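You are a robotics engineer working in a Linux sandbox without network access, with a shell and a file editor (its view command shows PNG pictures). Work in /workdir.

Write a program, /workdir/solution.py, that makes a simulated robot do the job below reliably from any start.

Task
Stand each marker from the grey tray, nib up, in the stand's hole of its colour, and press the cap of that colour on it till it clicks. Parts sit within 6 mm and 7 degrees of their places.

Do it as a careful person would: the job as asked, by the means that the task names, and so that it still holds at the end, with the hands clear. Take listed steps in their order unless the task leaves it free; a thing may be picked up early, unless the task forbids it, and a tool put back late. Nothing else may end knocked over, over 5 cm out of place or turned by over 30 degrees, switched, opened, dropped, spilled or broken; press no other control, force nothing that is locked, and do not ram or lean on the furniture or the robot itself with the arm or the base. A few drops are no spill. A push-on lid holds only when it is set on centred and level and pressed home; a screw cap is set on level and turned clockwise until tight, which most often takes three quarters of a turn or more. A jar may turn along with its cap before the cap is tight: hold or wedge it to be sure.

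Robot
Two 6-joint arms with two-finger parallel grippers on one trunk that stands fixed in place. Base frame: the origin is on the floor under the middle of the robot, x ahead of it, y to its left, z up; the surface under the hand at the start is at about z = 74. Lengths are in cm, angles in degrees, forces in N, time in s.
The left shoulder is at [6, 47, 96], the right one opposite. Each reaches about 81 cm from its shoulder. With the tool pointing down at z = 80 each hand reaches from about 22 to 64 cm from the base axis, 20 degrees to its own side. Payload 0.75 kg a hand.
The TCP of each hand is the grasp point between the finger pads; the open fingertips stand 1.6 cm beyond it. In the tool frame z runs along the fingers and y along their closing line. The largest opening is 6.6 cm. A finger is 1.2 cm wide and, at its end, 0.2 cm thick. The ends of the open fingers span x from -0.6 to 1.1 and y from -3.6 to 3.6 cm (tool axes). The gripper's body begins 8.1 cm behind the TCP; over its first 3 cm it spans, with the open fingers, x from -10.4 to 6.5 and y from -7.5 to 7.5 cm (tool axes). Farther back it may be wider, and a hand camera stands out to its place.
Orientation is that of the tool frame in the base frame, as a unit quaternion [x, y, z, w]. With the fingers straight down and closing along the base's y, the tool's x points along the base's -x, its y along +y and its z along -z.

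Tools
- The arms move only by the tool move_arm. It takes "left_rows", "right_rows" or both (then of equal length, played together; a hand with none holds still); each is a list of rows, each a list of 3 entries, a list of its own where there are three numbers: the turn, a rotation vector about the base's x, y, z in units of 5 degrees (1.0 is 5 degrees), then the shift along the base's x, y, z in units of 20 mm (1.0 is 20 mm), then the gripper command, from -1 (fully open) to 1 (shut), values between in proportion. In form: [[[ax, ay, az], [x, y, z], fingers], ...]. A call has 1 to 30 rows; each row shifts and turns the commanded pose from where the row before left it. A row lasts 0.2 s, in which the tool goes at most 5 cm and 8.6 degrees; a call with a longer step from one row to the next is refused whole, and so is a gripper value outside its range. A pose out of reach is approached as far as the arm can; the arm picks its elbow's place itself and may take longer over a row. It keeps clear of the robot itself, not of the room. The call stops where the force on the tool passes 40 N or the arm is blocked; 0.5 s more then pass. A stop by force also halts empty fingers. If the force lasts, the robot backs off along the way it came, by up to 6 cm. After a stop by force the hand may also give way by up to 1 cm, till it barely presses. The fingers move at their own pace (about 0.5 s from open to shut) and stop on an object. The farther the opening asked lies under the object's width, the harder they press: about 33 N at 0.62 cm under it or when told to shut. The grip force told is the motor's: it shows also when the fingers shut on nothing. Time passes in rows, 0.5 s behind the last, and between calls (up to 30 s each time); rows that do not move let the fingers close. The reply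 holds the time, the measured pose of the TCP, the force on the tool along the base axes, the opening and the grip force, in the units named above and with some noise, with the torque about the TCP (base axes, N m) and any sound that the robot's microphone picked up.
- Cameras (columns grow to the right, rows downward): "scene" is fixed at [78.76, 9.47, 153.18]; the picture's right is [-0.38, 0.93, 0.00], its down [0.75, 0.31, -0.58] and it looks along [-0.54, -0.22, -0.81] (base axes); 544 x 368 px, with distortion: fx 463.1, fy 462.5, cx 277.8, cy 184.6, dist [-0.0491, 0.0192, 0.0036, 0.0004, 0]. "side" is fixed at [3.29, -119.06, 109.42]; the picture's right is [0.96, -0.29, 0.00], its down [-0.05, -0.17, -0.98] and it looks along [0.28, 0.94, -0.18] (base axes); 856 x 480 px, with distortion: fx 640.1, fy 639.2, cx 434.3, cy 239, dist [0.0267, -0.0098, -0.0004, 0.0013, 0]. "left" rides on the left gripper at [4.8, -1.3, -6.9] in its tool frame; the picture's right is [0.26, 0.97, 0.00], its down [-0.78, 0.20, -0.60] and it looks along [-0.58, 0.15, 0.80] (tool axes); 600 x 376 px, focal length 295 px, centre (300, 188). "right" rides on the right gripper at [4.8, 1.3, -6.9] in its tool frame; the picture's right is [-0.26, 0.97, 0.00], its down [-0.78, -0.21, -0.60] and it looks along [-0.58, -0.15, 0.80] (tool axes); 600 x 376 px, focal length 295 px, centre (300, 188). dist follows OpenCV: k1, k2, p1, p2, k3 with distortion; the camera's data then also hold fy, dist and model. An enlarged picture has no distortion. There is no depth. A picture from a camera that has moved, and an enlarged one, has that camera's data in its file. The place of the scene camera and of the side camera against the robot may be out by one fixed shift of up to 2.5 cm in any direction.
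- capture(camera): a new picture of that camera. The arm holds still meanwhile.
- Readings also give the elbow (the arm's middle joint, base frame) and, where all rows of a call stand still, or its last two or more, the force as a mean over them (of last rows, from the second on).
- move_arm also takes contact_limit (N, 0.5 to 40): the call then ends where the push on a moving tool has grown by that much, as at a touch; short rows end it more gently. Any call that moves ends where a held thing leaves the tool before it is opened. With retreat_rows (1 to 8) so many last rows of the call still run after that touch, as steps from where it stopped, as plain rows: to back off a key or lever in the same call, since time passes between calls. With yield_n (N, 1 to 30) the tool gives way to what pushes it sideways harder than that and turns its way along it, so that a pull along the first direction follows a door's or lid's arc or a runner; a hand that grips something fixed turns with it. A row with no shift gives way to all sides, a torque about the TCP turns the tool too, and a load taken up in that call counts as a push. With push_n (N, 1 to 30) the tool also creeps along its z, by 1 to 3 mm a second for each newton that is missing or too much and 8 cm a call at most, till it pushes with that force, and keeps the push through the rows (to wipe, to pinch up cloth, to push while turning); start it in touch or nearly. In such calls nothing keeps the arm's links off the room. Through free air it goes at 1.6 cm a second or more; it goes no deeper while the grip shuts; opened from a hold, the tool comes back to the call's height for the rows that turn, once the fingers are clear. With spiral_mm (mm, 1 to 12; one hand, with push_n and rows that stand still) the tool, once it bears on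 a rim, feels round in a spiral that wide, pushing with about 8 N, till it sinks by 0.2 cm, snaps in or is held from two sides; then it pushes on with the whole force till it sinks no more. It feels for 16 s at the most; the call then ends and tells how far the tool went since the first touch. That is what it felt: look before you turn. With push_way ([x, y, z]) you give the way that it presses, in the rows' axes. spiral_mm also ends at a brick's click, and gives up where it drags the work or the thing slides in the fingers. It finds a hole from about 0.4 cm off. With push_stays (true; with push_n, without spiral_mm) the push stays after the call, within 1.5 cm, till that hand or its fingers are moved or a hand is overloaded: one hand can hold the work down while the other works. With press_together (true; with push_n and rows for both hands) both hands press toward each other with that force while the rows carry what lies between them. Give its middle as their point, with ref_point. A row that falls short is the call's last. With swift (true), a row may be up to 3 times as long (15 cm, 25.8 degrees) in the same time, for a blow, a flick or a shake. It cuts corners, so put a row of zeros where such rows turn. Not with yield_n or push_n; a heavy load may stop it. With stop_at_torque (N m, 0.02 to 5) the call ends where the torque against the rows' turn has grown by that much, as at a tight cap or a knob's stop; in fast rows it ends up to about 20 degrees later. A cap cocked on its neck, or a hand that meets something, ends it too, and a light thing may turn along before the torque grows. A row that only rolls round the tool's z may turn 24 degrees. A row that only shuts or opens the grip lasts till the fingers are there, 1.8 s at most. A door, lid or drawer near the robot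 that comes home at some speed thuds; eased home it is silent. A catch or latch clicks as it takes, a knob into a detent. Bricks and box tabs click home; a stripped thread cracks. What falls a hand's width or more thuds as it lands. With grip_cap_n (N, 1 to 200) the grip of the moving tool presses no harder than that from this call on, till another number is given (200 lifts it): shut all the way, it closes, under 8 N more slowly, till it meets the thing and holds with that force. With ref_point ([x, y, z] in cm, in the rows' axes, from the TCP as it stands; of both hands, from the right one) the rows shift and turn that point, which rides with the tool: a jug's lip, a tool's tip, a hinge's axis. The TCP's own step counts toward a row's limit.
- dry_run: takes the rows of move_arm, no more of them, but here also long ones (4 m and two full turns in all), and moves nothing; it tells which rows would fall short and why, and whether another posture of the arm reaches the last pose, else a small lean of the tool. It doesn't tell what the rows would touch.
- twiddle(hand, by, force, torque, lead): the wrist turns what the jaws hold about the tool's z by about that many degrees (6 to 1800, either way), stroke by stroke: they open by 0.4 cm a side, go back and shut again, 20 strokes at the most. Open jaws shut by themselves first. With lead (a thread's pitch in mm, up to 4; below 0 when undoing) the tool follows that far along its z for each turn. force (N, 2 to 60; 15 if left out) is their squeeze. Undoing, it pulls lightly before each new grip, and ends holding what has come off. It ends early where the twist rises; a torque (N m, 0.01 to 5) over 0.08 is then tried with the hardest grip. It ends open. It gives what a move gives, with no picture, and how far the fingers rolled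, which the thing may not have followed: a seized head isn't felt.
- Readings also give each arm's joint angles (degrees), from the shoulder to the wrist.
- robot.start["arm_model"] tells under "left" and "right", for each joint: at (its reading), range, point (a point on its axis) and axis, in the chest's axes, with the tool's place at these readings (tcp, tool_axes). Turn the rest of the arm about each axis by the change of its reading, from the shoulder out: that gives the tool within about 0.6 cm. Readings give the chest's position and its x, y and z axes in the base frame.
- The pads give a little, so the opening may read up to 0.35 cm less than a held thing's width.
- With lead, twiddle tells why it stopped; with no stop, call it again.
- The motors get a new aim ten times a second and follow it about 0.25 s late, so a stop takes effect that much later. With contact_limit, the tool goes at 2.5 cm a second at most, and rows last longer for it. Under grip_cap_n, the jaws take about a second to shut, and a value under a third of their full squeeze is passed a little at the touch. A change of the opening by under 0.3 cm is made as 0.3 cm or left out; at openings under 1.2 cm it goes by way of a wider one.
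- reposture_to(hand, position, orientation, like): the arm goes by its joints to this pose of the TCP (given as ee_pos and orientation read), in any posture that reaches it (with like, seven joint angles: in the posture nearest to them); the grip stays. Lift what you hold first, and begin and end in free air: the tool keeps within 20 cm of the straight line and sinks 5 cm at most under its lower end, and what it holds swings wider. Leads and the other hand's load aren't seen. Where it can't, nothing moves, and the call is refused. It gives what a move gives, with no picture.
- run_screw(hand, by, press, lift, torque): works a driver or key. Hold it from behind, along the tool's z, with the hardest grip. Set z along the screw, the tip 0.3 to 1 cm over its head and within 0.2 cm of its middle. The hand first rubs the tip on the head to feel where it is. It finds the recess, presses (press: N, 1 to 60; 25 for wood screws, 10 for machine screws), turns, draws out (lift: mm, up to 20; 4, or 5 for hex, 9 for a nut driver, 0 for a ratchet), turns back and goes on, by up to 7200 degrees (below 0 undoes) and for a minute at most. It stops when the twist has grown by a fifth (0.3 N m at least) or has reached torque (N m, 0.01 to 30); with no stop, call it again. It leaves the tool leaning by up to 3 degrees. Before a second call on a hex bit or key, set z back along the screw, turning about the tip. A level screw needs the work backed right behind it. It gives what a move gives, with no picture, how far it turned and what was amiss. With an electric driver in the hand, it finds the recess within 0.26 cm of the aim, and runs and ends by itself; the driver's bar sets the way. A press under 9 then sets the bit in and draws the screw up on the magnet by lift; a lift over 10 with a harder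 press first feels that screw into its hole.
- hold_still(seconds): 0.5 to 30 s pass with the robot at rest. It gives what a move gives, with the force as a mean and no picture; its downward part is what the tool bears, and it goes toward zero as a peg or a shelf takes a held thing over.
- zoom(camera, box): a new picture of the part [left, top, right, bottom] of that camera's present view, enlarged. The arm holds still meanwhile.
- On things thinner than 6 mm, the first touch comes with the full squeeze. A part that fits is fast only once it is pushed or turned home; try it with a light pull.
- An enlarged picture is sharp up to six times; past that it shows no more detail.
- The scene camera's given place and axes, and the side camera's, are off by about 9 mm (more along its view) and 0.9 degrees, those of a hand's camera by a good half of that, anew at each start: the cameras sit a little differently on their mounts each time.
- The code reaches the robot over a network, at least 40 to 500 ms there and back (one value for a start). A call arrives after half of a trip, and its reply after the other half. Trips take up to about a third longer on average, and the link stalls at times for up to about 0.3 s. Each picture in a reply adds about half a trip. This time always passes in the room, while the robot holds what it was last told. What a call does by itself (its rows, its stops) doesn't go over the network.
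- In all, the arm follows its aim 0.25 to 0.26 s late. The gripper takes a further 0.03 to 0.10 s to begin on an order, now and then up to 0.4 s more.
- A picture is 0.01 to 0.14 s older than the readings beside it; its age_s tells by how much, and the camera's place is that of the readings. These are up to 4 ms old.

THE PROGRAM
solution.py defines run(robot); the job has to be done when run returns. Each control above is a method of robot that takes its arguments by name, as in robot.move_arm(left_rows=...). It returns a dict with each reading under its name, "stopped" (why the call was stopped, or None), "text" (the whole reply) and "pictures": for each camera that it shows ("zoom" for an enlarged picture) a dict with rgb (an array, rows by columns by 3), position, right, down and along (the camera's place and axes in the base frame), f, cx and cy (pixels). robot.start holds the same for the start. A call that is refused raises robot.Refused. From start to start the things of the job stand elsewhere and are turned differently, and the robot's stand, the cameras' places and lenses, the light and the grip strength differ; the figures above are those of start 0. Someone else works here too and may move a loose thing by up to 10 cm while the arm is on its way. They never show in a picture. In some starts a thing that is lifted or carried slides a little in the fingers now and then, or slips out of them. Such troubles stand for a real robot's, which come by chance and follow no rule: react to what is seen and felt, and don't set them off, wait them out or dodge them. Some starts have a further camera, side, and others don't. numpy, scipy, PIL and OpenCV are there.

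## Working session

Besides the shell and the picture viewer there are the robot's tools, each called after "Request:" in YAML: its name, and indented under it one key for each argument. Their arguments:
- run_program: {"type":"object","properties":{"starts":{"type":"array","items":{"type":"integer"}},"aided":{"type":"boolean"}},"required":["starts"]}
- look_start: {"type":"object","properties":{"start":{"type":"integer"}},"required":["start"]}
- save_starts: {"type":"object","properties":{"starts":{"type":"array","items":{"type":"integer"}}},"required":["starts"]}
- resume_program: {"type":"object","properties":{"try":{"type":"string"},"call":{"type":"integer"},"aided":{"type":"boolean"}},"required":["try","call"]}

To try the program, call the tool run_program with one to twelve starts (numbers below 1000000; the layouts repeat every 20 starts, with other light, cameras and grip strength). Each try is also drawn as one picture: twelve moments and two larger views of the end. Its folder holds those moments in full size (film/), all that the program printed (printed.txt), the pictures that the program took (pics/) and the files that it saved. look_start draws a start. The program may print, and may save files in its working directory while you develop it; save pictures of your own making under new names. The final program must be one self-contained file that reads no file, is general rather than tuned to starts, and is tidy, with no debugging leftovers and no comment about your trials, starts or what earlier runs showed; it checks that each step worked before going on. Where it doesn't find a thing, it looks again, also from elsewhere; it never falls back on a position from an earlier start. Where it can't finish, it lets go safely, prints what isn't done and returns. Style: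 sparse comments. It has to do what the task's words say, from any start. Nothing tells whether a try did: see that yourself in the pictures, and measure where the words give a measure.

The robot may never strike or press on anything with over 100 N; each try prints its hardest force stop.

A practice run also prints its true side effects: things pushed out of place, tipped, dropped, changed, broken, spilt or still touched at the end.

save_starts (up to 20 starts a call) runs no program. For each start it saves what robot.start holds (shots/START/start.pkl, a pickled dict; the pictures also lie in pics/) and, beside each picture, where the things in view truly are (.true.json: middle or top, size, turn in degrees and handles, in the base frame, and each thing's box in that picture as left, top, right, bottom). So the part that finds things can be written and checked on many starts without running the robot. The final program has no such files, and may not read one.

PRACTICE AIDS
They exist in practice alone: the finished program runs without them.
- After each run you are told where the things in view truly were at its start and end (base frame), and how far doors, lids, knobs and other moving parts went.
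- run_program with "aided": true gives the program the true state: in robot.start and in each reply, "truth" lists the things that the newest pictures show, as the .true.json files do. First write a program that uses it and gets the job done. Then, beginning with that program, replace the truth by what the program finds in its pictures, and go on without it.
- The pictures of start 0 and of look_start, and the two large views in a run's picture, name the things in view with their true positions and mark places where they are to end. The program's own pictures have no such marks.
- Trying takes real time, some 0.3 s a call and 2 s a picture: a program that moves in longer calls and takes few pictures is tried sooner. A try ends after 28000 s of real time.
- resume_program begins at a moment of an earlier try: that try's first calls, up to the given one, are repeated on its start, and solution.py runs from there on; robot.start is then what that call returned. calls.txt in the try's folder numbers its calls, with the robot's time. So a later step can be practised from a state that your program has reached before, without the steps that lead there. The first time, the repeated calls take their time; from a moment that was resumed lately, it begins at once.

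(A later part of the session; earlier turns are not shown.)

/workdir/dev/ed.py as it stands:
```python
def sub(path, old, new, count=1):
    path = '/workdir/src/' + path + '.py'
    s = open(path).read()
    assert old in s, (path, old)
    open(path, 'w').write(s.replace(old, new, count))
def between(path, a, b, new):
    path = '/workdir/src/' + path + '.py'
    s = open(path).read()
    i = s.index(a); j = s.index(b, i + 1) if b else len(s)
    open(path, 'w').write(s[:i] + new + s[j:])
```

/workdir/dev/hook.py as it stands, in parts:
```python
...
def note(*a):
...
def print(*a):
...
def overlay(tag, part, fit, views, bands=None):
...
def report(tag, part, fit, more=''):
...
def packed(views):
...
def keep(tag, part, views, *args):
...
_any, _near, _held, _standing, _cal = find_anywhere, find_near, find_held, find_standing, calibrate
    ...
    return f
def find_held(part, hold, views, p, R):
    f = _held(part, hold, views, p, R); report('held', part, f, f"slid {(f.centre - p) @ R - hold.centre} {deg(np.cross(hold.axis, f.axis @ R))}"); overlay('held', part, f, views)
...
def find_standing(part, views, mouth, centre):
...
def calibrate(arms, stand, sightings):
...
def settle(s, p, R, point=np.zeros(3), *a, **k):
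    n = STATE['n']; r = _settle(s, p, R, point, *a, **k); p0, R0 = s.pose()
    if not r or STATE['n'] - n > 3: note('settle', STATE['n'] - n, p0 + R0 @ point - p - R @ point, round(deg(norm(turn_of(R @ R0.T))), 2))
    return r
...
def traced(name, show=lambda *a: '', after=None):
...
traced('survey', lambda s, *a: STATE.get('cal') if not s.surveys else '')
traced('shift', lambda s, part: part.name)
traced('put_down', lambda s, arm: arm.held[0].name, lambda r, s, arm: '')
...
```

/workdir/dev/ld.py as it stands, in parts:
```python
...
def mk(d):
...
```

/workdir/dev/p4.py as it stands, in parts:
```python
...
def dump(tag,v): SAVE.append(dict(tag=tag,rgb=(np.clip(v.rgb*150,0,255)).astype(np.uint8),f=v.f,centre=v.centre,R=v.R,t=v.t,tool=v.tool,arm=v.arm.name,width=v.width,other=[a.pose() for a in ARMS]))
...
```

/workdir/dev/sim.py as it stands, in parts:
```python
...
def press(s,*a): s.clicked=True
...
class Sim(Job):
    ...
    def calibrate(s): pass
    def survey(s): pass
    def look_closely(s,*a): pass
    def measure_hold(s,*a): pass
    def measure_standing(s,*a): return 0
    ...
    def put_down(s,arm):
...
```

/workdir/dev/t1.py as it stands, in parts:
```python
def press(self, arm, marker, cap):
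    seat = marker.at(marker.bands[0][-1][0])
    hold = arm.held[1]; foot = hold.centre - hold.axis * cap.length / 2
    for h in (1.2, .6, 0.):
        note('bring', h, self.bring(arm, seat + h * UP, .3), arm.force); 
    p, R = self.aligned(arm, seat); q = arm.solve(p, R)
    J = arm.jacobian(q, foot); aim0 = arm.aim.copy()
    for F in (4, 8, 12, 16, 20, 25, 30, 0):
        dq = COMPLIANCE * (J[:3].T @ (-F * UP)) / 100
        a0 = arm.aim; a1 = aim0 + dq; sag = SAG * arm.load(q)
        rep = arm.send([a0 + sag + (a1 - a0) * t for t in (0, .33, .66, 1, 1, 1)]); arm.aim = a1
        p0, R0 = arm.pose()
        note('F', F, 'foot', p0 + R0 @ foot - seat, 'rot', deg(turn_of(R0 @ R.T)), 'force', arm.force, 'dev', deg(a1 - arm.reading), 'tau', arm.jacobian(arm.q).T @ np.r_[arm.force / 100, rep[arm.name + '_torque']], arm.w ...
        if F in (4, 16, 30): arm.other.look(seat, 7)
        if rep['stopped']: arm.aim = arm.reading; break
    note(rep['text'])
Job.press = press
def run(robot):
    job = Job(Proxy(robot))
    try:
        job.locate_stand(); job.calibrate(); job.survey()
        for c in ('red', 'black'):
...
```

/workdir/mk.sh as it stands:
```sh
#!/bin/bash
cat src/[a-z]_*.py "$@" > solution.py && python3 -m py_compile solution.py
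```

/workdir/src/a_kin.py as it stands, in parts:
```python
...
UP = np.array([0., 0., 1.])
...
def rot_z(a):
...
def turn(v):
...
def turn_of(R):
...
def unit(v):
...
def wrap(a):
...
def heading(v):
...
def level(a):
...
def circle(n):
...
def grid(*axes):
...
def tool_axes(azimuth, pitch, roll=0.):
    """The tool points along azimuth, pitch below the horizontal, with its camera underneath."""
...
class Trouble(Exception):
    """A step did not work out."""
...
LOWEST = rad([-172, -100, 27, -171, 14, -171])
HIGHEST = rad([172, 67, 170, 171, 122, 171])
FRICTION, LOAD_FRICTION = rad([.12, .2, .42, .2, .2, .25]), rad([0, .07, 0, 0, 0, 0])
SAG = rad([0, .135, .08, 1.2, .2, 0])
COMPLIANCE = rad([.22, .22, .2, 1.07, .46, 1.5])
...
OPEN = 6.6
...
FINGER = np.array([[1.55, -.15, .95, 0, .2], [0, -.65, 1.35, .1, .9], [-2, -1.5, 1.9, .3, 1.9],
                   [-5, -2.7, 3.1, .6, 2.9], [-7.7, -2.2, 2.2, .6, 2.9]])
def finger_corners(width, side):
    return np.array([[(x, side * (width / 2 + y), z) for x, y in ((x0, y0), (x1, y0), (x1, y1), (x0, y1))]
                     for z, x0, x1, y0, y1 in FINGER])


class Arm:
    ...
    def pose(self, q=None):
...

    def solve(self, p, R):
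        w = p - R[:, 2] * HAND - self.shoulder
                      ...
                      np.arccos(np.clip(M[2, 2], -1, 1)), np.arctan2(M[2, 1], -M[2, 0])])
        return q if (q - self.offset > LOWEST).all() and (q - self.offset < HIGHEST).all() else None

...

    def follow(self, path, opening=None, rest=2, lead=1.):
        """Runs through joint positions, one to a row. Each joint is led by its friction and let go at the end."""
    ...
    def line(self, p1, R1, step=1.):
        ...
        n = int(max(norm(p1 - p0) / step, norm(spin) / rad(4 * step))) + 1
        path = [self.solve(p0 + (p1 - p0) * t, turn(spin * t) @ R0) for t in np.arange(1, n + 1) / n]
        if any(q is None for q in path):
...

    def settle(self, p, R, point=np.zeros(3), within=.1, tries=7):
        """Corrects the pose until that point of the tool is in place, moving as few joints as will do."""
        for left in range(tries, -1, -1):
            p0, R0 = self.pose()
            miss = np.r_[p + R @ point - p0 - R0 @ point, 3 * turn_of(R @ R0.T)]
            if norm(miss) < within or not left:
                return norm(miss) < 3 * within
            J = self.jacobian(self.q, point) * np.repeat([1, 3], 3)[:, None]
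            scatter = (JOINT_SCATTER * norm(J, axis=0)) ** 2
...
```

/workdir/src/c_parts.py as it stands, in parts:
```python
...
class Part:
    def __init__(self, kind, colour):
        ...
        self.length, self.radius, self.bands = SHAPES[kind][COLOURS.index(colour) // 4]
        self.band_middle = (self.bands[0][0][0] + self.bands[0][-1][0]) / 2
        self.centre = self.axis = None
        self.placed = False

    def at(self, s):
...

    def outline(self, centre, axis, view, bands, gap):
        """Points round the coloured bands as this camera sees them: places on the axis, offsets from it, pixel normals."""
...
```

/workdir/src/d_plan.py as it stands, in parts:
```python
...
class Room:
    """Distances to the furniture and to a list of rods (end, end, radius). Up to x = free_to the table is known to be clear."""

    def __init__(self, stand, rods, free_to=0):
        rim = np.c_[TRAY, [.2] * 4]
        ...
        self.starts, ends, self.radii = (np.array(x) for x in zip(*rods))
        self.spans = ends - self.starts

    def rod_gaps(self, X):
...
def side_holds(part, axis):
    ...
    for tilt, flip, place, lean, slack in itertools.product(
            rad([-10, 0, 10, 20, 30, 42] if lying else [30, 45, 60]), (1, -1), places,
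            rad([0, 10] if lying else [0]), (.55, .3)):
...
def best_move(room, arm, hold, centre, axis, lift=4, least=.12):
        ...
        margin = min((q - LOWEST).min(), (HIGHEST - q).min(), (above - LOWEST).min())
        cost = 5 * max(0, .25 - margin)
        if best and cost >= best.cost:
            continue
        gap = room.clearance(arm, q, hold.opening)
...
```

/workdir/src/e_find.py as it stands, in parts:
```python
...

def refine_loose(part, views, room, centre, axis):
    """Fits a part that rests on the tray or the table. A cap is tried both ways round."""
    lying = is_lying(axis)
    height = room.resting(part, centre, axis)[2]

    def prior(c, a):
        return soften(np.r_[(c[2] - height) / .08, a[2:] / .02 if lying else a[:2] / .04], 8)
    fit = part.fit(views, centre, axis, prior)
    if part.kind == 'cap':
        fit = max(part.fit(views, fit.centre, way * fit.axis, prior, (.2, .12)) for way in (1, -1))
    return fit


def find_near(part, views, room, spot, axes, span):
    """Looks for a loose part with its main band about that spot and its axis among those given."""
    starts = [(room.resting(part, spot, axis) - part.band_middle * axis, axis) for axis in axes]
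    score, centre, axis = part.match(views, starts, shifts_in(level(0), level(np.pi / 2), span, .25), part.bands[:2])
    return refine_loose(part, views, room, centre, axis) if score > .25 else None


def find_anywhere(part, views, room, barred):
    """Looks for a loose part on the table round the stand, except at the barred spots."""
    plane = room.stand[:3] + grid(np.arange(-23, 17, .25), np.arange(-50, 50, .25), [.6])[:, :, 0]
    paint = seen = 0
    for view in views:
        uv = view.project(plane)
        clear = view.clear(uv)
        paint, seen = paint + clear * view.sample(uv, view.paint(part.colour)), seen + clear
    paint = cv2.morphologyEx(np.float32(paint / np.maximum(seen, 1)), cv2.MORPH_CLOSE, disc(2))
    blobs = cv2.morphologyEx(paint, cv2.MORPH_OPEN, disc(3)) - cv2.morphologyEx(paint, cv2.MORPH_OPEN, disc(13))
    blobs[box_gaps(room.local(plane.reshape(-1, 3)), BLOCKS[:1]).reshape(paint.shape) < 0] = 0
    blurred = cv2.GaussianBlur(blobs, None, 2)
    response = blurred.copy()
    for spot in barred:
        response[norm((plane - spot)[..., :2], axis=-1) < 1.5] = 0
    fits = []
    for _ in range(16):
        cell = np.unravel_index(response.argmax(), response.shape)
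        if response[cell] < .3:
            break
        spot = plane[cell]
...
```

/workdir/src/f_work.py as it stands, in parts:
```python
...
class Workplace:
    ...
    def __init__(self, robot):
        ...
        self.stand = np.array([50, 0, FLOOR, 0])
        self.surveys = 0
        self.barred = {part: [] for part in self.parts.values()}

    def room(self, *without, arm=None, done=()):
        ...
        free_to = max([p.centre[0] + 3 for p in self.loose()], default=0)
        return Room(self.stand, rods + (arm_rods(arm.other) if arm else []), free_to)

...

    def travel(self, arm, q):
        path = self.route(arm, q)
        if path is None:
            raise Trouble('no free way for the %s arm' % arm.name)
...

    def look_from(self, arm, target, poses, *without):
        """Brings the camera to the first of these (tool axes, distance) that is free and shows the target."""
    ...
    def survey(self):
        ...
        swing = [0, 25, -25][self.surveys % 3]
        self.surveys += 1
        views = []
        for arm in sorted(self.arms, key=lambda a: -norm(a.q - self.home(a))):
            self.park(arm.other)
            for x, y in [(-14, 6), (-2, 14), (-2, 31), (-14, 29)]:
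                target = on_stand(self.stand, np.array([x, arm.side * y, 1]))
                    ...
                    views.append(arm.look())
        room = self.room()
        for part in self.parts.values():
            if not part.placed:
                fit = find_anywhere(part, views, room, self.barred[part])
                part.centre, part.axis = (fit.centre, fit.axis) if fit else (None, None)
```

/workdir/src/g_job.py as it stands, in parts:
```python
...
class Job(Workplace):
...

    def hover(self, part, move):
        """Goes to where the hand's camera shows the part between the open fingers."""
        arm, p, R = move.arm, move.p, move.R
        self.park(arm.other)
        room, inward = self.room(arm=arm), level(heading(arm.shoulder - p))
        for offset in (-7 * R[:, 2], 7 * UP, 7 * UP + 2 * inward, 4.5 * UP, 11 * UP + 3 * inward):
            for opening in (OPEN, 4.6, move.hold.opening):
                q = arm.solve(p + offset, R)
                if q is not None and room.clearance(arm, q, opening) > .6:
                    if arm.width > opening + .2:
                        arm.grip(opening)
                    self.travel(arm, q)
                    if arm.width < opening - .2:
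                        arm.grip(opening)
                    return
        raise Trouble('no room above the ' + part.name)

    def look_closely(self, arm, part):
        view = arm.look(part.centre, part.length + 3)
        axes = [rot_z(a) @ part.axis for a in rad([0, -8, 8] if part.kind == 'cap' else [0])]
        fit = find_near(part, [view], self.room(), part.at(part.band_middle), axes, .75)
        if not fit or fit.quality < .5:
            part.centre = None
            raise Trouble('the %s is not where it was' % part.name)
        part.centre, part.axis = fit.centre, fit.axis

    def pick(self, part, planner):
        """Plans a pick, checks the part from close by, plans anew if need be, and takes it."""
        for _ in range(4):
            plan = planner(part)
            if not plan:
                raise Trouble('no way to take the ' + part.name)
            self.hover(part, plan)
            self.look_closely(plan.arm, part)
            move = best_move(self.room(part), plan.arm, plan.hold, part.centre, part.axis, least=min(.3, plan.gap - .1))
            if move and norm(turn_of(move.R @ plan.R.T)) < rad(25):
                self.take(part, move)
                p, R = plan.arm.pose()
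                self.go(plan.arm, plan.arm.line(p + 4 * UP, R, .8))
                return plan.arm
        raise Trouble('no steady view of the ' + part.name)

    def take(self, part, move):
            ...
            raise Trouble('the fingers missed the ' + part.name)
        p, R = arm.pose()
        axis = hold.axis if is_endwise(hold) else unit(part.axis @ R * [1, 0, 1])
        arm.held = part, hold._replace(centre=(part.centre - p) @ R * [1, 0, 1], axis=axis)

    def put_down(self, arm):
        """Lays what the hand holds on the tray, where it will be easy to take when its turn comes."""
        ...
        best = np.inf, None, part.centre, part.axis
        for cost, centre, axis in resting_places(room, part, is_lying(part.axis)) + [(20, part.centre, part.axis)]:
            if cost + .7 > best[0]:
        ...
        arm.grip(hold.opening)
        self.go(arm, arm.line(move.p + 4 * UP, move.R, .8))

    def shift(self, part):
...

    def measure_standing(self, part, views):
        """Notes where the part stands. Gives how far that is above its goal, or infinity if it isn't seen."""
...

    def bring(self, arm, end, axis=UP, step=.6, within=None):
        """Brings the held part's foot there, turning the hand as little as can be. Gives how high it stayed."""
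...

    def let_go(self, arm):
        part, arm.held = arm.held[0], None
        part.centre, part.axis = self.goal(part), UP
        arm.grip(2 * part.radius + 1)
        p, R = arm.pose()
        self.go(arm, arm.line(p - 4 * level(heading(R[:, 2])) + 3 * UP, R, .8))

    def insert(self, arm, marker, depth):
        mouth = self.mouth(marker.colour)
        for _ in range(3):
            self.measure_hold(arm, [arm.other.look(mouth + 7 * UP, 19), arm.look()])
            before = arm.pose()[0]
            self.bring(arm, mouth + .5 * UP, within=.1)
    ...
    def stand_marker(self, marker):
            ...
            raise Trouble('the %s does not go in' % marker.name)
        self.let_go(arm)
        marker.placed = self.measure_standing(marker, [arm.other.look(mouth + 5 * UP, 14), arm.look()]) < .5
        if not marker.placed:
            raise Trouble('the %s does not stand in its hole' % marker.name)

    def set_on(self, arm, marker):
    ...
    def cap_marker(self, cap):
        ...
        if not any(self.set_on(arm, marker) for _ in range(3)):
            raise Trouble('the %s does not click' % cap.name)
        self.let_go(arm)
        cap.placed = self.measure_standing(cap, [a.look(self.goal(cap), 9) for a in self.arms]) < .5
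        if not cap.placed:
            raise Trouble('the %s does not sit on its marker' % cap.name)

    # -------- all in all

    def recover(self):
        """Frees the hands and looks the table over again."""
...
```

```bash
cd /workdir; cp -r src dev/src_010; cat > /tmp/e1.py <<'EOF'
import sys; sys.path.insert(0,'/workdir/dev')
from ed import *
# ---- arm
sub('a_kin', "HIGHEST = rad([172, 67, 170, 171, 122, 171])\n", "HIGHEST = rad([172, 67, 170, 171, 122, 171])\nRESERVE = rad([2, 2, 9, 2, 3, 2])\n")
sub('a_kin', """    return np.array([[(x, side * (width / 2 + y), z) for x, y in ((x0, y0), (x1, y0), (x1, y1), (x0, y1))]
                     for z, x0, x1, y0, y1 in FINGER])""",
"""    return np.array([[(x, side * (width / 2 + y), z) for x, y in ((x0, y0), (x1, y0), (x1 - .45 * (y1 - y0), y1), (x0, y1))]
                     for z, x0, x1, y0, y1 in FINGER])""")
sub('a_kin', "def solve(self, p, R):", "def solve(self, p, R, reserve=0):")
sub('a_kin', "return q if (q - self.offset > LOWEST).all() and (q - self.offset < HIGHEST).all() else None",
    "return q if (q - self.offset > LOWEST - reserve).all() and (q - self.offset < HIGHEST + reserve).all() else None")
sub('a_kin', "turn(spin * t) @ R0) for t in", "turn(spin * t) @ R0, RESERVE) for t in")
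sub('a_kin', """    def follow(self""", """    def has_in_view(self, q, X):
        R, t = self.camera_pose(*self.pose(q))
        f, middle, _ = self.lens
        rays = (X - t) @ R
        return (np.abs(rays[:, :2]) * f < (middle - 20) * rays[:, 2:]).all()

    def follow(self""")
# ---- parts
sub('c_parts', """        self.band_middle = (self.bands[0][0][0] + self.bands[0][-1][0]) / 2
        self.centre = self.axis = None
        self.placed = False
""", """        self.band_middles = [(band[0][0] + band[-1][0]) / 2 for band in self.bands[:2]]
        self.centre = self.axis = None
        self.certainty = 0
        self.placed = False
        self.missed_at = []
""")
sub('c_parts', """    def outline(self""", """    def note(self, fits, weight):
        \"\"\"Takes one of two opposite fits as the pose. The certainty of which way it points adds up from look to look.\"\"\"
        fit, opposite = fits
        margin = weight * (fit.quality - opposite.quality)
        if self.centre is not None and norm(fit.centre - self.centre) < 3:
            margin += self.certainty * round(fit.axis @ self.axis)
        _, self.centre, self.axis = fit if margin >= 0 else opposite
        self.certainty = abs(margin)

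    def outline(self""")
# ---- finding
between('e_find', 'def refine_loose', 'def find_held', '''def refine_loose(part, views, room, centre, axis):
    """Fits a part that rests on the tray or the table both ways round. The better fit comes first."""
    lying = is_lying(axis)
    height = room.resting(part, centre, axis)[2]

    def prior(c, a):
        return soften(np.r_[(c[2] - height) / .08, a[2:] / .02 if lying else a[:2] / .04], 8)
    _, centre, axis = part.fit(views, centre, axis, prior)
    turned = centre + 2 * np.mean(part.band_middles) * axis, -axis
    return sorted((part.fit(views, c, a, prior, (.2, .12)) for c, a in ((centre, axis), turned)), key=lambda fit: -fit.quality)


def find_near(part, views, room, spot, axes, span):
    """Looks for a loose part with its main band about that spot and its axis among those given."""
    starts = [(room.resting(part, spot, axis) - part.band_middles[0] * axis, axis) for axis in axes]
    score, centre, axis = part.match(views, starts, shifts_in(level(0), level(np.pi / 2), span, .25), part.bands[:2])
    return refine_loose(part, views, room, centre, axis) if score > .25 else None


def find_anywhere(part, views, room):
    """The fits of a loose part at all spots of its colour on the table round the stand."""
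    plane = room.stand[:3] + grid(np.arange(-23, 17, .25), np.arange(-50, 50, .25), [.6])[:, :, 0]
    paint = seen = 0
    for view in views:
        uv = view.project(plane)
        clear = view.clear(uv)
        paint, seen = paint + clear * view.sample(uv, view.paint(part.colour)), seen + clear
    paint = cv2.morphologyEx(np.float32(paint / np.maximum(seen, 1)), cv2.MORPH_CLOSE, disc(2))
    blobs = cv2.morphologyEx(paint, cv2.MORPH_OPEN, disc(3)) - cv2.morphologyEx(paint, cv2.MORPH_OPEN, disc(13))
    blobs[box_gaps(room.local(plane.reshape(-1, 3)), BLOCKS[:1]).reshape(paint.shape) < 0] = 0
    blurred = cv2.GaussianBlur(blobs, None, 2)
    response = blurred.copy()
    for _ in range(16):
        cell = np.unravel_index(response.argmax(), response.shape)
        if response[cell] < .3:
            break
        spot = plane[cell]
        response[norm(plane - spot, axis=-1) < 2.4] = 0
        showing = [v for v in views if v.clear(v.project(spot + circle(8) * 1.5)).mean() > .7]
        showing = sorted(showing, key=lambda v: norm(v.t - spot))[:3]
        if showing and part.kind == 'cap':
            yield from (find_near(part, showing, room, spot, axes, 1.25) for axes in (circle(24)[:12], [UP]))
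        elif showing:
            apart = np.abs(norm(plane - spot, axis=-1) - np.ptp(part.band_middles)) < .6
            way = unit(spot - plane[apart][blurred[apart].argmax()])
            showing += [v for v in views if v not in showing and v.clear(v.project(spot - 8 * way))][:2]
            yield find_near(part, showing, room, spot, [rot_z(a) @ way for a in rad([-4, -2, 0, 2, 4])], .75)


''')
# ---- planning
sub('d_plan', '''    """Distances to the furniture and to a list of rods (end, end, radius). Up to x = free_to the table is known to be clear."""

    def __init__(self, stand, rods, free_to=0):''', '''    """Distances to the furniture and to rods (end, end, radius). Up to x = free_to the table is known to be clear."""

    def __init__(self, stand, rods, free_to=0, failures=()):''')
sub('d_plan', "        self.spans = ends - self.starts\n", "        self.spans, self.failures = ends - self.starts, failures\n")
sub('d_plan', "        cost = 5 * max(0, .25 - margin)\n", """        cost = 5 * max(0, .25 - margin)
        cost += sum(move.arm is arm and norm(move.p - p) < 1.5 and norm(move.R - R) < .2 for move in room.failures)
""")
sub('d_plan', "rad([-10, 0, 10, 20, 30, 42] if lying else [30, 45, 60]), (1, -1), places,", "rad([-10, 0, 10, 20, 30, 42]) if lying else rad([30, 45, 60]) * np.sign(axis[2]), (1, -1), places,")
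# ---- workplace
sub('f_work', "        self.barred = {part: [] for part in self.parts.values()}\n", "        self.failures = []\n")
sub('f_work', "if arm else []), free_to)", "if arm else []), free_to, self.failures)")
sub('f_work', """    def travel(self, arm, q):
        path = self.route(arm, q)
""", """    def lift(self, arm, height):
        p, R = arm.pose()
        self.go(arm, arm.line(p + height * UP, R, .8))

    def travel(self, arm, q):
        for _ in range(3):
            if self.room().clearance(arm, arm.q, arm.width, *(arm.held or ())) < 0:
                self.lift(arm, 2)
        path = self.route(arm, q)
""")
between('f_work', "        room = self.room()\n        for part in self.parts.values():\n            if not part.placed:", None, '''        room = self.room()
        for part in self.parts.values():
            if not part.placed:
                found = [(self.merit(part, fits[0]), fits) for fits in find_anywhere(part, views, room) if fits]
                merit, fits = max(found, key=lambda pair: pair[0], default=(0, None))
                if merit > .4:
                    part.note(fits, .3)

    def merit(self, part, fit):
        """The quality of a fit, less what speaks against it."""
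        def near(spots, radius):
            return sum(norm((fit.centre - spot)[:2]) < radius for spot in spots)
        marker = self.marker_of(part)
        doubt = .15 * near(part.missed_at, 1.5)
        if part.centre is not None:
            doubt += .15 * (not near([part.centre], 3))
        if not is_lying(fit.axis):
            doubt += .3 * (not near(on_stand(self.stand, PEGS), .7))
        if part is not marker and marker in self.loose():
            doubt += .3 * near(map(marker.at, marker.band_middles), 1.2)
        return fit.quality - doubt
''')
EOF
python3 /tmp/e1.py && cat > /tmp/e2.py <<'EOF'
import sys; sys.path.insert(0,'/workdir/dev')
from ed import *
between('g_job', '    def hover(self', '    def put_down(self', '''    def hover(self, part, move):
        """Goes to where the hand's camera shows the whole part beyond the open fingers."""
        arm, p, R = move.arm, move.p, move.R
        self.park(arm.other)
        room, inward = self.room(arm=arm), level(heading(arm.shoulder - p))
        ends = np.array([part.at(way * part.length / 2) for way in (1, -1)])
        offsets = -7 * R[:, 2], 7 * UP, 7 * UP + 2 * inward, 4.5 * UP, 11 * UP + 3 * inward, 13 * UP + 6 * inward
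        poses = [arm.solve(p + offset + aside * R[:, 0], R) for offset in offsets for aside in (0, 2, 4)]
        for q in sorted((q for q in poses if q is not None), key=lambda q: not arm.has_in_view(q, ends)):
            for opening in (OPEN, 4.6, move.hold.opening):
                if room.clearance(arm, q, opening) > .6:
                    if arm.width > opening + .2:
                        arm.grip(opening)
                    self.travel(arm, q)
                    if arm.width < opening - .2:
                        arm.grip(opening)
                    return
        self.failures.append(move)
        raise Trouble('no room above the ' + part.name)

    def look_closely(self, arm, part):
        view = arm.look(part.centre, part.length + 3)
        axes = [rot_z(a) @ part.axis for a in rad([0, -8, 8] if part.kind == 'cap' else [0])]
        fits = find_near(part, [view], self.room(), part.at(part.band_middles[0]), axes, .75)
        if fits and fits[0].quality > .5:
            part.note(fits, 1)
            return True
        return False

    def look_aside(self, arm, part, angle):
        """A close look from another side, by that angle from the hand's own."""
        azimuth = heading(part.centre - arm.shoulder)
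        poses = [(tool_axes(azimuth + rad(a), rad(pitch), rad(roll)), distance) for distance in (17, 21)
                 for a in (angle, angle / 2) for pitch in (85, 70) for roll in (0, angle)]
        return self.look_from(arm, part.centre, poses, part) and self.look_closely(arm, part)

    def pick(self, part, planner):
        """Plans a pick, checks the part from close by, plans anew if need be, and takes it."""
        angles = [50, -50]
        for _ in range(7):
            plan = planner(part)
            if not plan:
                raise Trouble('no way to take the ' + part.name)
            arm = plan.arm
            self.hover(part, plan)
            if not self.look_closely(arm, part):
                self.failures.append(plan)
                if angles and self.look_aside(arm, part, angles.pop()):
                    continue
                part.missed_at.append(part.centre)
                part.centre = None
                raise Trouble('the %s is not where it was' % part.name)
            if part.certainty < .12 and angles:
                self.look_aside(arm, part, angles.pop())
                continue
            move = best_move(self.room(part), arm, plan.hold, part.centre, part.axis, least=min(.3, plan.gap - .1))
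            if move and norm(turn_of(move.R @ plan.R.T)) < rad(25) and self.take(part, move):
                self.lift(arm, 4)
                return arm
        raise Trouble('the %s could not be taken' % part.name)

    def take(self, part, move):
        arm, hold, p, R = move.arm, move.hold, move.p, move.R
        tip = np.array([PAD_X, 0, TIP])
        near = p + 1.5 * unit(UP - R[:, 2])
        self.failures.append(move)
        arm.grip(hold.opening)
        self.go(arm, arm.line(near, R, .9))
        arm.settle(near, R, tip, .13)
        self.go(arm, arm.line(p, R, .4))
        arm.settle(p, R, tip, .12, 3)
        for _ in range(3):
            if arm.miss(p, R, tip)[2] > -.25:
                arm.grip(0)
                break
            arm.settle(p, R, tip, .12, 1)
        width = part.length if is_endwise(hold) else 2 * part.radius
        if arm.opening or not width - .55 < arm.width < width + .25:
            arm.grip(hold.opening)
            self.lift(arm, 4)
            return False
        p, R = arm.pose()
        axis = hold.axis if is_endwise(hold) else unit(part.axis @ R * [1, 0, 1])
        arm.held = part, hold._replace(centre=(part.centre - p) @ R * [1, 0, 1], axis=axis)
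        return True

''')
sub('a_kin', '''    def settle(self''', '''    def miss(self, p, R, point):
        """The shift of that point of the tool, and three times the turn, that are still wanted for a pose."""
        p0, R0 = self.pose()
        return np.r_[p + R @ point - p0 - R0 @ point, 3 * turn_of(R @ R0.T)]

    def settle(self''')
sub('a_kin', '''        for left in range(tries, -1, -1):
            p0, R0 = self.pose()
            miss = np.r_[p + R @ point - p0 - R0 @ point, 3 * turn_of(R @ R0.T)]
            if norm(miss) < within or not left:
                return norm(miss) < 3 * within
''', '''        for _ in range(tries):
            miss = self.miss(p, R, point)
            if norm(miss) < within:
                return
''')
sub('a_kin', "def settle(self, p, R, point=np.zeros(3), within=.1, tries=7):", "def settle(self, p, R, point, within, tries=7):")
sub('g_job', "resting_places(room, part, is_lying(part.axis))", "resting_places(room, part, part.axis[2] < .7)")
sub('g_job', "        self.go(arm, arm.line(move.p + 4 * UP, move.R, .8))\n", "        self.lift(arm, 4)\n")
sub('g_job', """        p, R = arm.pose()
        return (p + R @ foot - end)[2]
""", """        return -arm.miss(end - R @ foot, R, foot)[2]
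""")
sub('g_job', """        self.let_go(arm)
        marker.placed = self.measure_standing(marker, [arm.other.look(mouth + 5 * UP, 14), arm.look()]) < .5
        if not marker.placed:
            raise Trouble('the %s does not stand in its hole' % marker.name)
""", """        self.let_go(arm)
""")
sub('g_job', """            raise Trouble('the %s does not click' % cap.name)
        self.let_go(arm)
        cap.placed = self.measure_standing(cap, [a.look(self.goal(cap), 9) for a in self.arms]) < .5
        if not cap.placed:
            raise Trouble('the %s does not sit on its marker' % cap.name)
""", """            hold = arm.held[1]
            arm.held, cap.certainty = (cap, hold._replace(axis=-hold.axis)), .1
            raise Trouble('the %s does not click; it may be the wrong way up' % cap.name)
        self.let_go(arm)

    def press_home(self, part):
        \"\"\"Takes hold of a part that has got to its place but may not be right down, and presses it.\"\"\"
        move = plan_pick(self.room(part, self.marker_of(part)), self.arms, part.centre, UP, side_holds(part, UP))
        if not move:
            raise Trouble('no way to press the ' + part.name)
        arm = move.arm
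        self.hover(part, move)
        self.watch(arm, part.centre, part, self.marker_of(part))
        if not self.take(part, move):
            raise Trouble('the fingers missed the ' + part.name)
        arm.clicked = False
        arm.press(arm.held[1].centre, 27 if part.kind == 'cap' else 9)
        self.let_go(arm)
""")
between('g_job', '    def measure_standing(self', '    def bring(self', '''    def measure_standing(self, part, views, least=.35):
        """Notes where the part stands. Gives how far that is above its goal, or infinity if it isn't seen."""
        fit = find_standing(part, views, self.mouth(part.colour), self.goal(part))
        if fit.quality < least:
            return np.inf
        part.centre, part.axis = fit.centre, fit.axis
        return (fit.centre - self.goal(part))[2]

    def top_view(self, arm, part):
        return arm.look(self.goal(part) + (part.length / 2 - 2) * UP, 9)

''')
between('g_job', '    def let_go(self', '    def insert(self', '''    def let_go(self, arm):
        """Opens the hand, draws it back and checks that the part is in its place."""
        part, arm.held = arm.held[0], None
        arm.grip(2 * part.radius + 1)
        p, R = arm.pose()
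        part.centre, part.axis = self.goal(part), UP
        self.go(arm, arm.line(p - 4 * level(heading(R[:, 2])) + 3 * UP, R, .8))
        part.placed = self.measure_standing(part, [self.top_view(a, part) for a in self.arms]) < .5
        if not part.placed:
            raise Trouble('the %s is not seen in its place' % part.name)

''')
between('g_job', '    def recover(self', None, '''    def free_hands(self):
        for arm in self.arms:
            if arm.held:
                arm.grip(0)
                if arm.width > .5:
                    self.put_down(arm)
                else:
                    arm.held[0].centre = arm.held = None

    def is_at_goal(self, part):
        """Looks with both hands whether the part has got into its hole or onto its marker."""
        target, views = self.goal(part) + (part.length / 2 - 2) * UP, []
        for arm in sorted(self.arms, key=lambda a: -norm(a.q - self.home(a))):
            self.park(arm.other)
            poses = [(tool_axes(-arm.side * rad(azimuth), rad(pitch)), 22) for pitch in (55, 70) for azimuth in (40, 20, 60)]
            if self.look_from(arm, target, poses, part, self.marker_of(part)):
                views.append(self.top_view(arm, part))
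        return bool(views) and self.measure_standing(part, views, .45) < np.inf

    def place(self, part):
        self.free_hands()
        if part.centre is None or norm(part.centre - self.goal(part)) < 3:
            if self.is_at_goal(part):
                return self.press_home(part)
            part.centre = None
            self.survey()
        if part.centre is None:
            raise Trouble('the %s was not found' % part.name)
        (self.stand_marker if part.kind == 'marker' else self.cap_marker)(part)

    def work(self):
        self.locate_stand()
        self.calibrate()
        self.survey()
        for _, part in itertools.product(range(3), self.parts.values()):
            for _ in range(3):
                if not part.placed and (part.kind == 'marker' or self.marker_of(part).placed):
                    self.attempt(self.place, part)

    def attempt(self, step, *arguments):
        try:
            step(*arguments)
        except (Trouble, self.arms[0].robot.Refused) as trouble:
            print(trouble)

    def finish(self):
        self.attempt(self.free_hands)
        for arm in self.arms * 2:
            self.attempt(self.park, arm)


def run(robot):
    job = Job(robot)
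    job.attempt(job.work)
    job.finish()
    missing = [part.name for part in job.parts.values() if not part.placed]
    print('Not done: ' + ', '.join(missing) if missing else 'All markers stand in their holes with their caps on.')
''')
EOF
python3 /tmp/e2.py; grep -n "band_middle\b" src/*.py dev/hook.py
```

```text
(no output)
```

```bash
cd /workdir; cat > /tmp/e3.py <<'EOF'
import sys; sys.path.insert(0,'/workdir/dev')
from ed import *
import subprocess
subprocess.run("sed -i 's/failures/tried/g' /workdir/src/*.py", shell=True)
between('g_job', '    def is_at_goal(self', '    def work(self', '''    def inspect_goal(self, part):
        """Looks with both hands for the part in its hole or on its marker. Gives what measure_standing gives."""
        target, views = self.goal(part) + (part.length / 2 - 2) * UP, []
        for arm in self.busier_first():
            self.park(arm.other)
            poses = [(tool_axes(-arm.side * rad(azimuth), rad(pitch)), 22) for pitch in (55, 70) for azimuth in (40, 20, 60)]
            if self.look_from(arm, target, poses, part, self.marker_of(part)):
                views.append(self.top_view(arm, part))
        return self.measure_standing(part, views, .45) if views else np.inf

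    def place(self, part):
        self.free_hands()
        if part.centre is None or norm(part.centre - self.goal(part)) < 3:
            part.centre, self.upset = None, True
            height = self.inspect_goal(part)
            part.placed = part.kind == 'marker' and height < .5
            if height < np.inf:
                return part.placed or self.press_home(part)
        if self.upset:
            self.survey()
        if part.centre is None:
            raise Trouble('the %s was not found' % part.name)
        (self.stand_marker if part.kind == 'marker' else self.cap_marker)(part)

''')
sub('g_job', "            print(trouble)\n\n    def finish", "            print(trouble)\n            self.upset = True\n\n    def finish")
sub('f_work', "        self.surveys = 0\n", "        self.surveys, self.upset = 0, True\n")
sub('f_work', "        self.surveys += 1\n", "        self.surveys, self.upset = self.surveys + 1, False\n")
sub('f_work', "for arm in sorted(self.arms, key=lambda a: -norm(a.q - self.home(a))):", "for arm in self.busier_first():")
sub('f_work', "    def look_from(self", "    def busier_first(self):\n        return sorted(self.arms, key=lambda arm: -norm(arm.q - self.home(arm)))\n\n    def look_from(self")
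sub('f_work', "[(-14, 6), (-2, 14), (-2, 31), (-14, 29)]", "[(-14, 4), (-2, 12), (-2, 24), (-4, 36), (-15, 32), (-15, 18)]")
sub('g_job', """            if move and norm(turn_of(move.R @ plan.R.T)) < rad(25) and self.take(part, move):
                self.lift(arm, 4)
                return arm
""", """            if move and norm(turn_of(move.R @ plan.R.T)) < rad(25):
                self.take(part, move)
                self.lift(arm, 4)
                return arm
""")
sub('g_job', "raise Trouble('the %s could not be taken' % part.name)", "raise Trouble('no steady view of the ' + part.name)")
sub('g_job', """            self.lift(arm, 4)
            return False
""", """            self.lift(arm, 4)
            raise Trouble('the fingers missed the ' + part.name)
""")
sub('g_job', "axis=axis)\n        return True\n", "axis=axis)\n")
sub('g_job', """        if not self.take(part, move):
            raise Trouble('the fingers missed the ' + part.name)
""", "        self.take(part, move)\n")
s=open('/workdir/dev/hook.py').read()
a=s.index("def find_anywhere"); b=s.index("def find_held")
s=s[:a]+'''def find_anywhere(part, views, room):
    if STATE.get('sv') != STATE['n']:
        STATE['sv'] = STATE['n']; note('survey views', len(views))
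        if KEEP: pickle.dump((packed(views), room.stand, dict(STATE['truth'])), open(f"s{STATE['n']:04d}.pkl", 'wb'))
    STATE['quiet'] = True; f = list(_any(part, views, room)); STATE['quiet'] = False; return f
_note = Part.note
def noted(s, fits, weight):
    _note(s, fits, weight)
    report('survey' if weight < 1 else 'near', s, Fit(fits[0].quality, s.centre, s.axis), f'cert {s.certainty:.2f} m {fits[0].quality - fits[1].quality:.2f}')
Part.note = noted
def find_near(part, views, room, *a):
    f = _near(part, views, room, *a)
    if not STATE.get('quiet'):
        if not f or f[0].quality <= .5: report('near-bad', part, f and f[0])
        overlay('near', part, f and f[0], views); keep('near', part, views, room.stand, *a)
    return f
'''+s[b:]
s=s.replace("if not r or STATE['n'] - n > 3:","if norm(s.miss(p, R, point)) > .3 or STATE['n'] - n > 3:")
s=s.replace("traced('shift'","traced('press_home', lambda s, part: part.name)\ntraced('inspect_goal', None, lambda r, s, part: f'{part.name} {r:.2f}')\ntraced('look_aside', lambda s, arm, part, a: part.name, lambda r, *a: r)\ntraced('shift'")
open('/workdir/dev/hook.py','w').write(s)
s=open('/workdir/dev/sim.py').read()
s=s.replace("def look_closely(s,*a): pass","def look_closely(s,arm,part):\n        part.certainty=1\n        if not arm.has_in_view(arm.q,np.array([part.at(w*part.length/2) for w in (1,-1)])): s.out.append('(noview '+part.name+')')\n        return True").replace("def survey(s): pass","def survey(s): s.upset=False")
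open('/workdir/dev/sim.py','w').write(s)
EOF
python3 /tmp/e3.py; cat > dev/sv2.py <<'EOF'
exec(open('dev/ld.py').read())
from multiprocessing import Pool
def one(fn):
  D,stand,T=pickle.load(open(fn,'rb')); V=[mk(d) for d in D]; room=Room(stand,[]); t0=time.time(); out=[]
  W=Workplace.__new__(Workplace); W.stand=stand; W.parts={(k,c):Part(k,c) for c in ORDER for k in('marker','cap')}
  T={(n.split()[-1],n.split()[0]):t for n,t in T.items()}; E=[]
  for k,p in W.parts.items():
    t=T.get(k)
    if not t or t['centre'][2]>79: p.placed=True; continue
    found=[(W.merit(p,f[0]),f) for f in find_anywhere(p,V,room) if f]
    m,f=max(found,key=lambda x:x[0],default=(0,None))
    if m<=.4: out.append(f'{p.name} NONE({m:.2f})'); continue
    p.note(f,.3); e=norm(p.centre-t['centre'])
    dy=deg(wrap(heading(p.axis)-rad(t['yaw']+(90 if p.kind=='marker' else 0)))) if t['tilt']>45 else deg(np.arccos(p.axis[2]))
    if e>1 or abs(dy)>8 or m<.5: out.append(f'{p.name} m{m:.2f} e{e:.1f} d{dy:.0f} z{p.axis[2]:.1f}')
  return f"{fn[5:]} {len(V)}v {time.time()-t0:.0f}s "+'; '.join(out)
if __name__=='__main__':
  for l in Pool(2).imap(one,sys.argv[1:]): print(l,flush=True)
EOF
python3 dev/sv2.py runs/010*/s0*.pkl | cut -c1-260
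```

```text
010_start10/s0062.pkl 8v 10s red cap m0.83 e0.5 d25 z-0.0; blue cap m0.70 e0.5 d23 z-0.0; green cap m0.80 e0.6 d-177 z-0.0; black cap m0.64 e3.5 d-159 z-0.0; purple cap m0.68 e0.4 d23 z0.0; pink cap m0.85 e0.4 d24 z-0.0; yellow cap m0.81 e0.7 d-16 z0.0
010_start10/s0116.pkl 8v 8s red cap m0.90 e0.5 d-87 z0.0; blue cap m0.57 e0.5 d-139 z0.0; green marker m0.49 e0.7 d0 z-0.0; green cap m0.67 e0.7 d-175 z-0.0; black cap m0.58 e0.8 d178 z0.0; purple cap m0.78 e0.4 d-138 z-0.0; pink cap m0.91 e0.4 d39 z-0.0; yell
010_start10/s0167.pkl 8v 6s blue cap m0.67 e0.6 d75 z-0.0; green marker m0.47 e0.6 d-0 z-0.0; green cap NONE(0.24); black cap m0.56 e0.5 d-179 z-0.0; purple cap m0.91 e0.5 d22 z-0.0; pink cap m0.91 e0.4 d73 z0.0; yellow marker NONE(0.00); yellow cap m0.67 e0.6
010_start10/s0189.pkl 8v 8s blue cap m0.68 e0.6 d74 z-0.0; green marker m0.50 e0.8 d1 z-0.0; black cap m0.61 e3.5 d18 z-0.0; purple cap m0.71 e0.4 d23 z0.0; pink cap m0.87 e0.4 d73 z-0.0; yellow cap m0.79 e0.7 d-81 z0.0
010_start10/s0211.pkl 8v 8s blue cap m0.59 e0.5 d74 z0.0; green cap m0.67 e0.7 d-175 z-0.0; black cap m0.58 e0.8 d178 z0.0; purple cap m0.78 e0.4 d-155 z-0.0; pink cap m0.91 e0.4 d73 z-0.0; yellow cap m0.81 e0.6 d-81 z0.0
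010_start10/s0233.pkl 8v 6s blue cap m0.67 e0.6 d75 z-0.0; green marker m0.47 e0.7 d0 z-0.0; green cap NONE(0.24); black cap m0.56 e0.4 d-179 z-0.0; purple cap m0.91 e0.5 d22 z-0.0; pink cap m0.91 e0.4 d73 z0.0; yellow marker NONE(0.00); yellow cap m0.67 e0.6 
010_start10/s0255.pkl 8v 8s blue cap m0.70 e0.6 d74 z-0.0; green marker m0.49 e0.8 d1 z-0.0; green cap m0.80 e0.6 d-177 z-0.0; black cap m0.62 e3.5 d-159 z0.0; purple cap m0.72 e0.4 d23 z0.0; pink cap m0.86 e0.4 d73 z-0.0; yellow cap m0.78 e0.6 d-81 z0.0
010_start10/s0359.pkl 8v 6s blue cap m0.60 e0.5 d83 z-0.0; black cap m0.59 e0.8 d178 z0.0; purple cap m0.78 e0.4 d-155 z-0.0; pink cap m0.90 e0.3 d83 z-0.0; yellow cap m0.76 e0.7 d-84 z0.0
010_start10/s0449.pkl 8v 3s blue cap m0.67 e0.5 d85 z-0.0; purple cap m0.80 e0.4 d90 z0.0; pink marker NONE(0.38); pink cap m0.46 e24.0 d129 z0.0; yellow marker NONE(0.00); yellow cap m0.68 e0.7 d-86 z0.0
010_start10/s0470.pkl 8v 4s blue cap m0.72 e0.5 d85 z-0.0; purple cap m0.76 e0.3 d90 z0.0; pink cap m0.83 e0.3 d84 z-0.0; yellow cap m0.75 e0.7 d-85 z0.0
010_start2/s0062.pkl 8v 10s green cap m0.66 e0.4 d-179 z0.0; purple cap m0.61 e0.5 d-179 z0.0
010_start2/s0320.pkl 8v 5s purple cap m0.63 e0.5 d-22 z-0.0; pink cap m0.77 e0.5 d-19 z0.0; yellow cap m0.74 e0.5 d27 z-0.0
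010_start2/s0653.pkl 8v 1s yellow cap m0.79 e0.4 d80 z0.0
010_start2/s0701.pkl 8v 0s yellow cap m0.87 e0.5 d90 z-0.0
010_start3/s0064.pkl 8v 9s red cap m0.92 e0.7 d87 z0.0; green cap m0.62 e0.8 d-176 z-0.0; purple cap m0.64 e0.8 d-180 z0.0
010_start3/s0273.pkl 8v 5s green cap m0.64 e0.9 d86 z-0.0; purple cap m0.64 e0.7 d-176 z0.0
010_start3/s0388.pkl 8v 3s purple cap m0.62 e0.7 d179 z0.0
010_start3/s0436.pkl 8v 3s purple cap m0.70 e0.8 d180 z0.0
010_start7/s0062.pkl 8v 10s green cap m0.64 e0.7 d177 z-0.0; purple cap m0.80 e0.6 d-177 z-0.0
010_start8/s0064.pkl 8v 10s green cap m0.57 e0.6 d-177 z0.0; purple cap m0.74 e0.6 d-178 z-0.0
010_start9/s0062.pkl 8v 10s orange cap m0.74 e0.6 d-177 z-0.0
010_start9/s0230.pkl 8v 6s green cap m0.60 e0.6 d178 z0.0; black cap m0.64 e41.5 d90 z-0.0; purple marker m0.52 e1.8 d180 z-0.0; orange cap m0.73 e0.6 d-178 z-0.0
010_start9/s0262.pkl 8v 5s green cap m0.56 e0.6 d177 z0.0; purple marker m0.49 e0.6 d-0 z0.0; purple cap m0.69 e0.5 d-175 z-0.0; orange cap m0.83 e0.5 d-178 z-0.0; yellow cap m0.72 e0.7 d-175 z-0.0
010_start9/s0327.pkl 8v 6s green cap m0.72 e0.4 d-96 z0.0; black cap m0.58 e11.6 d90 z0.0; purple marker m0.48 e0.6 d-0 z-0.0; orange cap m0.75 e0.6 d-177 z-0.0
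010_start9/s0404.pkl 8v 4s black cap m0.71 e36.7 d90 z-0.0; purple marker m0.47 e1.8 d180 z-0.0; orange cap m0.72 e0.6 d-177 z-0.0
010_start9/s0425.pkl 8v 5s purple marker m0.48 e1.8 d180 z-0.0; purple cap m0.68 e0.5 d-176 z-0.0; orange cap m0.83 e0.5 d-178 z-0.0
010_start9/s0472.pkl 8v 4s purple marker m0.49 e0.7 d0 z-0.0; orange cap m0.75 e0.6 d-177 z-0.0
```

```bash
cd /workdir; (python3 dev/sim.py 0 1 2 3 4 5 6 7 8 9 & python3 dev/sim.py 10 11 12 13 14 15 16 17 18 19; wait) 2>&1 | cut -c1-420
```

```text
10 [49.5  2.6] 43s red r3.9/20!-0.04 (noview blue marker) blu r0.4/20 gre l1.0/20 bla r0.1/20 pin l0.4/10 ->(0,19,0) pur l1.8/-10!0.15 pin l0.1/10 ora l0.1/20 yel r1.7/30!0.16
0 [49.6 -6.5] 47s red r0.7/10 blu r1.2/20!0.21 gre l1.1/20!0.24 ->(-11,5,180) gre r0.1/20 bla r0.1/20 pur r1.3/20!0.20 pin r0.9/20!0.24 ora r0.3/20 yel r0.5/end ->(0,-26,180) yel r0.1/10
1 [54.6 -1.5] 26s red l1.1/end ->(0,26,180) red l0.1/20 blu r1.7/20 gre l0.1/20 bla r0.1/20 pur r1.3/20 pin l0.7/20 ora l0.2/end ->(0,19,90) ora l0.1/20 yel r0.1/20
11 [49.6 -6.5] 30s red r1.9/30!0.14 blu r0.1/0 gre r0.5/end ->(0,-19,-30) gre r0.1/20f bla r1.0/20 pur r0.7/20 pin r1.2/end!0.21 ->(0,-17,-120) pin r0.1/20 ora l0.1/20 yel l0.7/20
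12 [49.6 -1.5] 26s red l1.1/0 blu l0.1/0 gre r0.5/-10 bla l0.2/20 pur l1.3/10!0.20 pin l0.1/20 ora l0.6/30 yel r0.1/end ->(0,-26,180) yel r0.1/10
2 [54.6 -6.5] 50s red r0.4/20 blu r0.3/end ->(0,-26,-150) blu r0.4/20 gre r0.8/end ->(0,-26,180) gre r0.4/20 bla r0.2/10f pur r0.2/0 pin r0.8/end ->(0,-17,150) pin r0.2/20 ora l1.0/end!0.23 ->(-11,5,180) ora r0.3/20 yel r0.4/end ->(0,-24,60) yel r0.2/10
13 [49.6  3.5] 35s red r0.3/0 blu l0.6/10 gre l0.0/45 bla r1.0/20f pur l0.1/end ->(0,19,180) pur l0.1/20 pin r1.8/10!0.15 ora r0.6/end ->(0,-26,180) ora r0.1/20 yel r0.1/20
3 [49.5 -7.6] 21s (noview red marker) red r0.2/10 blu l0.1/20 gre l0.4/20 bla r1.4/10!0.19 pur r0.1/10 pin l0.1/20 ora l0.1/20 yelM l1.3/10 yel l0.1/20
4 [54.6 -1.5] 21s red r0.7/end ->(2,-26,90) red r0.5/10 blu l1.1/10f!0.23 gre l0.3/20 bla l0.8/20 pur l0.8/-10 pin l0.3/0 ora r0.1/end ->(0,-26,180) ora r0.1/20 yel r0.1/end ->(0,-26,180) yel r0.1/10
14 [44.6 -1.5] 36s red l0.4/0 blu r2.3/10!0.10 pur r0.7/-10 ->(2,-17,-90) gre r0.3/end ->(0,-26,180) gre r0.1/10 bla r1.7/20!0.16 pur r0.1/20 pin r0.1/-10f ->(0,-19,-30) pin r0.1/20f ora l0.8/end ->(0,22,90) ora l0.1/20 yel l0.3/20f
5 [44.6 -6.5] 30s red r1.2/20!0.21 blu r2.6/end!0.08 ->(0,-26,180) blu r0.2/10 yel r0.3/end ->(2,-24,-90) gre r0.2/end ->(-11,-5,180) gre r0.1/20 bla r0.3/20 pur l0.1/end ->(0,19,90) pur l0.1/20 pin l0.3/end ->(0,19,90) pin l0.1/10 ora r0.1/-10 yel r0.1/20
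15 [49.6 -6.5] 29s red r1.0/end!0.23 ->(-11,0,180) red r0.1/20 blu r0.5/0 gre r0.9/10!0.24 bla r1.2/20!0.21 pur r1.6/20 pin r0.7/0 ora l0.6/end ->(0,24,-150) ora l0.1/20 yel r0.1/20
6 [54.6 -6.5] 31s red r0.7/0 blu l1.2/end ->(0,26,180) blu l0.1/20 gre l0.1/20 ->(-11,5,180) gre r0.3/20 bla r0.4/30f pur l0.1/20 pin r0.5/end ->(0,-26,-150) pin r0.4/20 ora r0.5/-10f ->(0,-24,60) ora r0.2/10 yel r0.7/end ->(0,-26,180) yel r0.4/20
16 [44.6 -1.5] 34s red r0.1/end ->(2,-24,90) red r0.1/10 blu r0.1/20 gre r0.8/10f bla l0.9/end!0.24 ->(0,19,-150) bla l0.1/20 pur r0.0/45 pin r0.1/end ->(0,-17,150) pin r0.2/20 ora r1.4/end ->(0,-26,180) ora r0.1/10 yel r0.8/10
17 [49.6  3.5] 28s red l1.2/10!0.21 blu l0.2/end ->(0,26,180) blu l0.1/10 gre l0.1/end ->(2,22,-90) gre l0.1/10 bla r0.2/20 pur r0.3/10 pin r0.1/45 ora r1.6/0!0.17 yel l0.5/end ->(0,17,180) yel l0.1/20
7 [49.6  8.5] 48s bla r0.6/end ->(-11,-10,180) red r0.3/end ->(2,-26,90) red r0.7/10 blu l0.8/20 gre l0.4/0 bla l0.5/20 pur l0.9/10!0.24 pin l1.0/-10 ora l3.2/0!0.02 yel r0.5/end ->(0,-24,150) yel r0.1/20
18 [49.6 -1.5] 28s red r0.1/end ->(2,-17,-90) red r0.1/20 blu r0.1/10 gre l0.1/20f bla r0.1/end ->(0,-19,-30) bla r0.3/20f pur r1.0/42!0.23 pin l0.5/0 ora l1.1/end!0.22 ->(0,19,90) ora l0.1/20 yel r0.1/0f
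8 [49.6 -6.5] 34s red l0.3/20 blu l0.7/-10 gre r0.3/-10 bla r3.3/0!0.01 pur r0.3/20 pin r0.3/20 ora l0.8/end ->(0,22,-150) ora l0.1/20 yel r0.1/end ->(0,-26,180) yel r0.1/10
19 [44.6 -6.5] 34s red r0.6/end ->(2,-22,-90) red r0.1/20 blu r1.3/10!0.20 gre l0.1/end ->(0,26,180) gre l0.1/20 bla r0.4/0 pur r1.8/30!0.15 pin r1.6/-10!0.17 ora l0.1/20 yel r0.1/10
9 [44.6 -1.5] 30s red r0.6/0 blu l0.2/end ->(0,26,180) blu l0.1/10 gre l0.1/20 bla l0.0/45 pur r0.4/end ->(0,-19,180) pur r0.2/20 pin l0.7/10 ora l1.7/-10!0.16 yel l0.7/0
```

```bash
cd /workdir; cat > /tmp/e4.py <<'EOF'
import sys; sys.path.insert(0,'/workdir/dev')
from ed import *
sub('f_work', "part.note(fits, .3)", "part.note(fits, .15)")
sub('f_work', "doubt = .15 * near(part.missed_at, 1.5)", "doubt = .15 * near(part.missed_at, 1.5) + (fit.centre[0] < self.stand[0] + TABLE[0, 0, 0])")
sub('e_find', "np.arange(-23, 17, .25)", "np.arange(-22, 17, .25)")
sub('c_parts', "    def note(self", "    def lose(self):\n        self.missed_at.append(self.centre)\n        self.centre = None\n\n    def note(self")
sub('g_job', "                part.missed_at.append(part.centre)\n                part.centre = None\n", "                part.lose()\n")
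sub('g_job', """        if arm.opening or not width - .55 < arm.width < width + .25:
""", """        if arm.opening or not width - .55 < arm.width < width + .25:
            if arm.width < .5:
                part.lose()
""")
EOF
python3 /tmp/e4.py; ./mk.sh dev/hook.py
```

```text
(no output)
```

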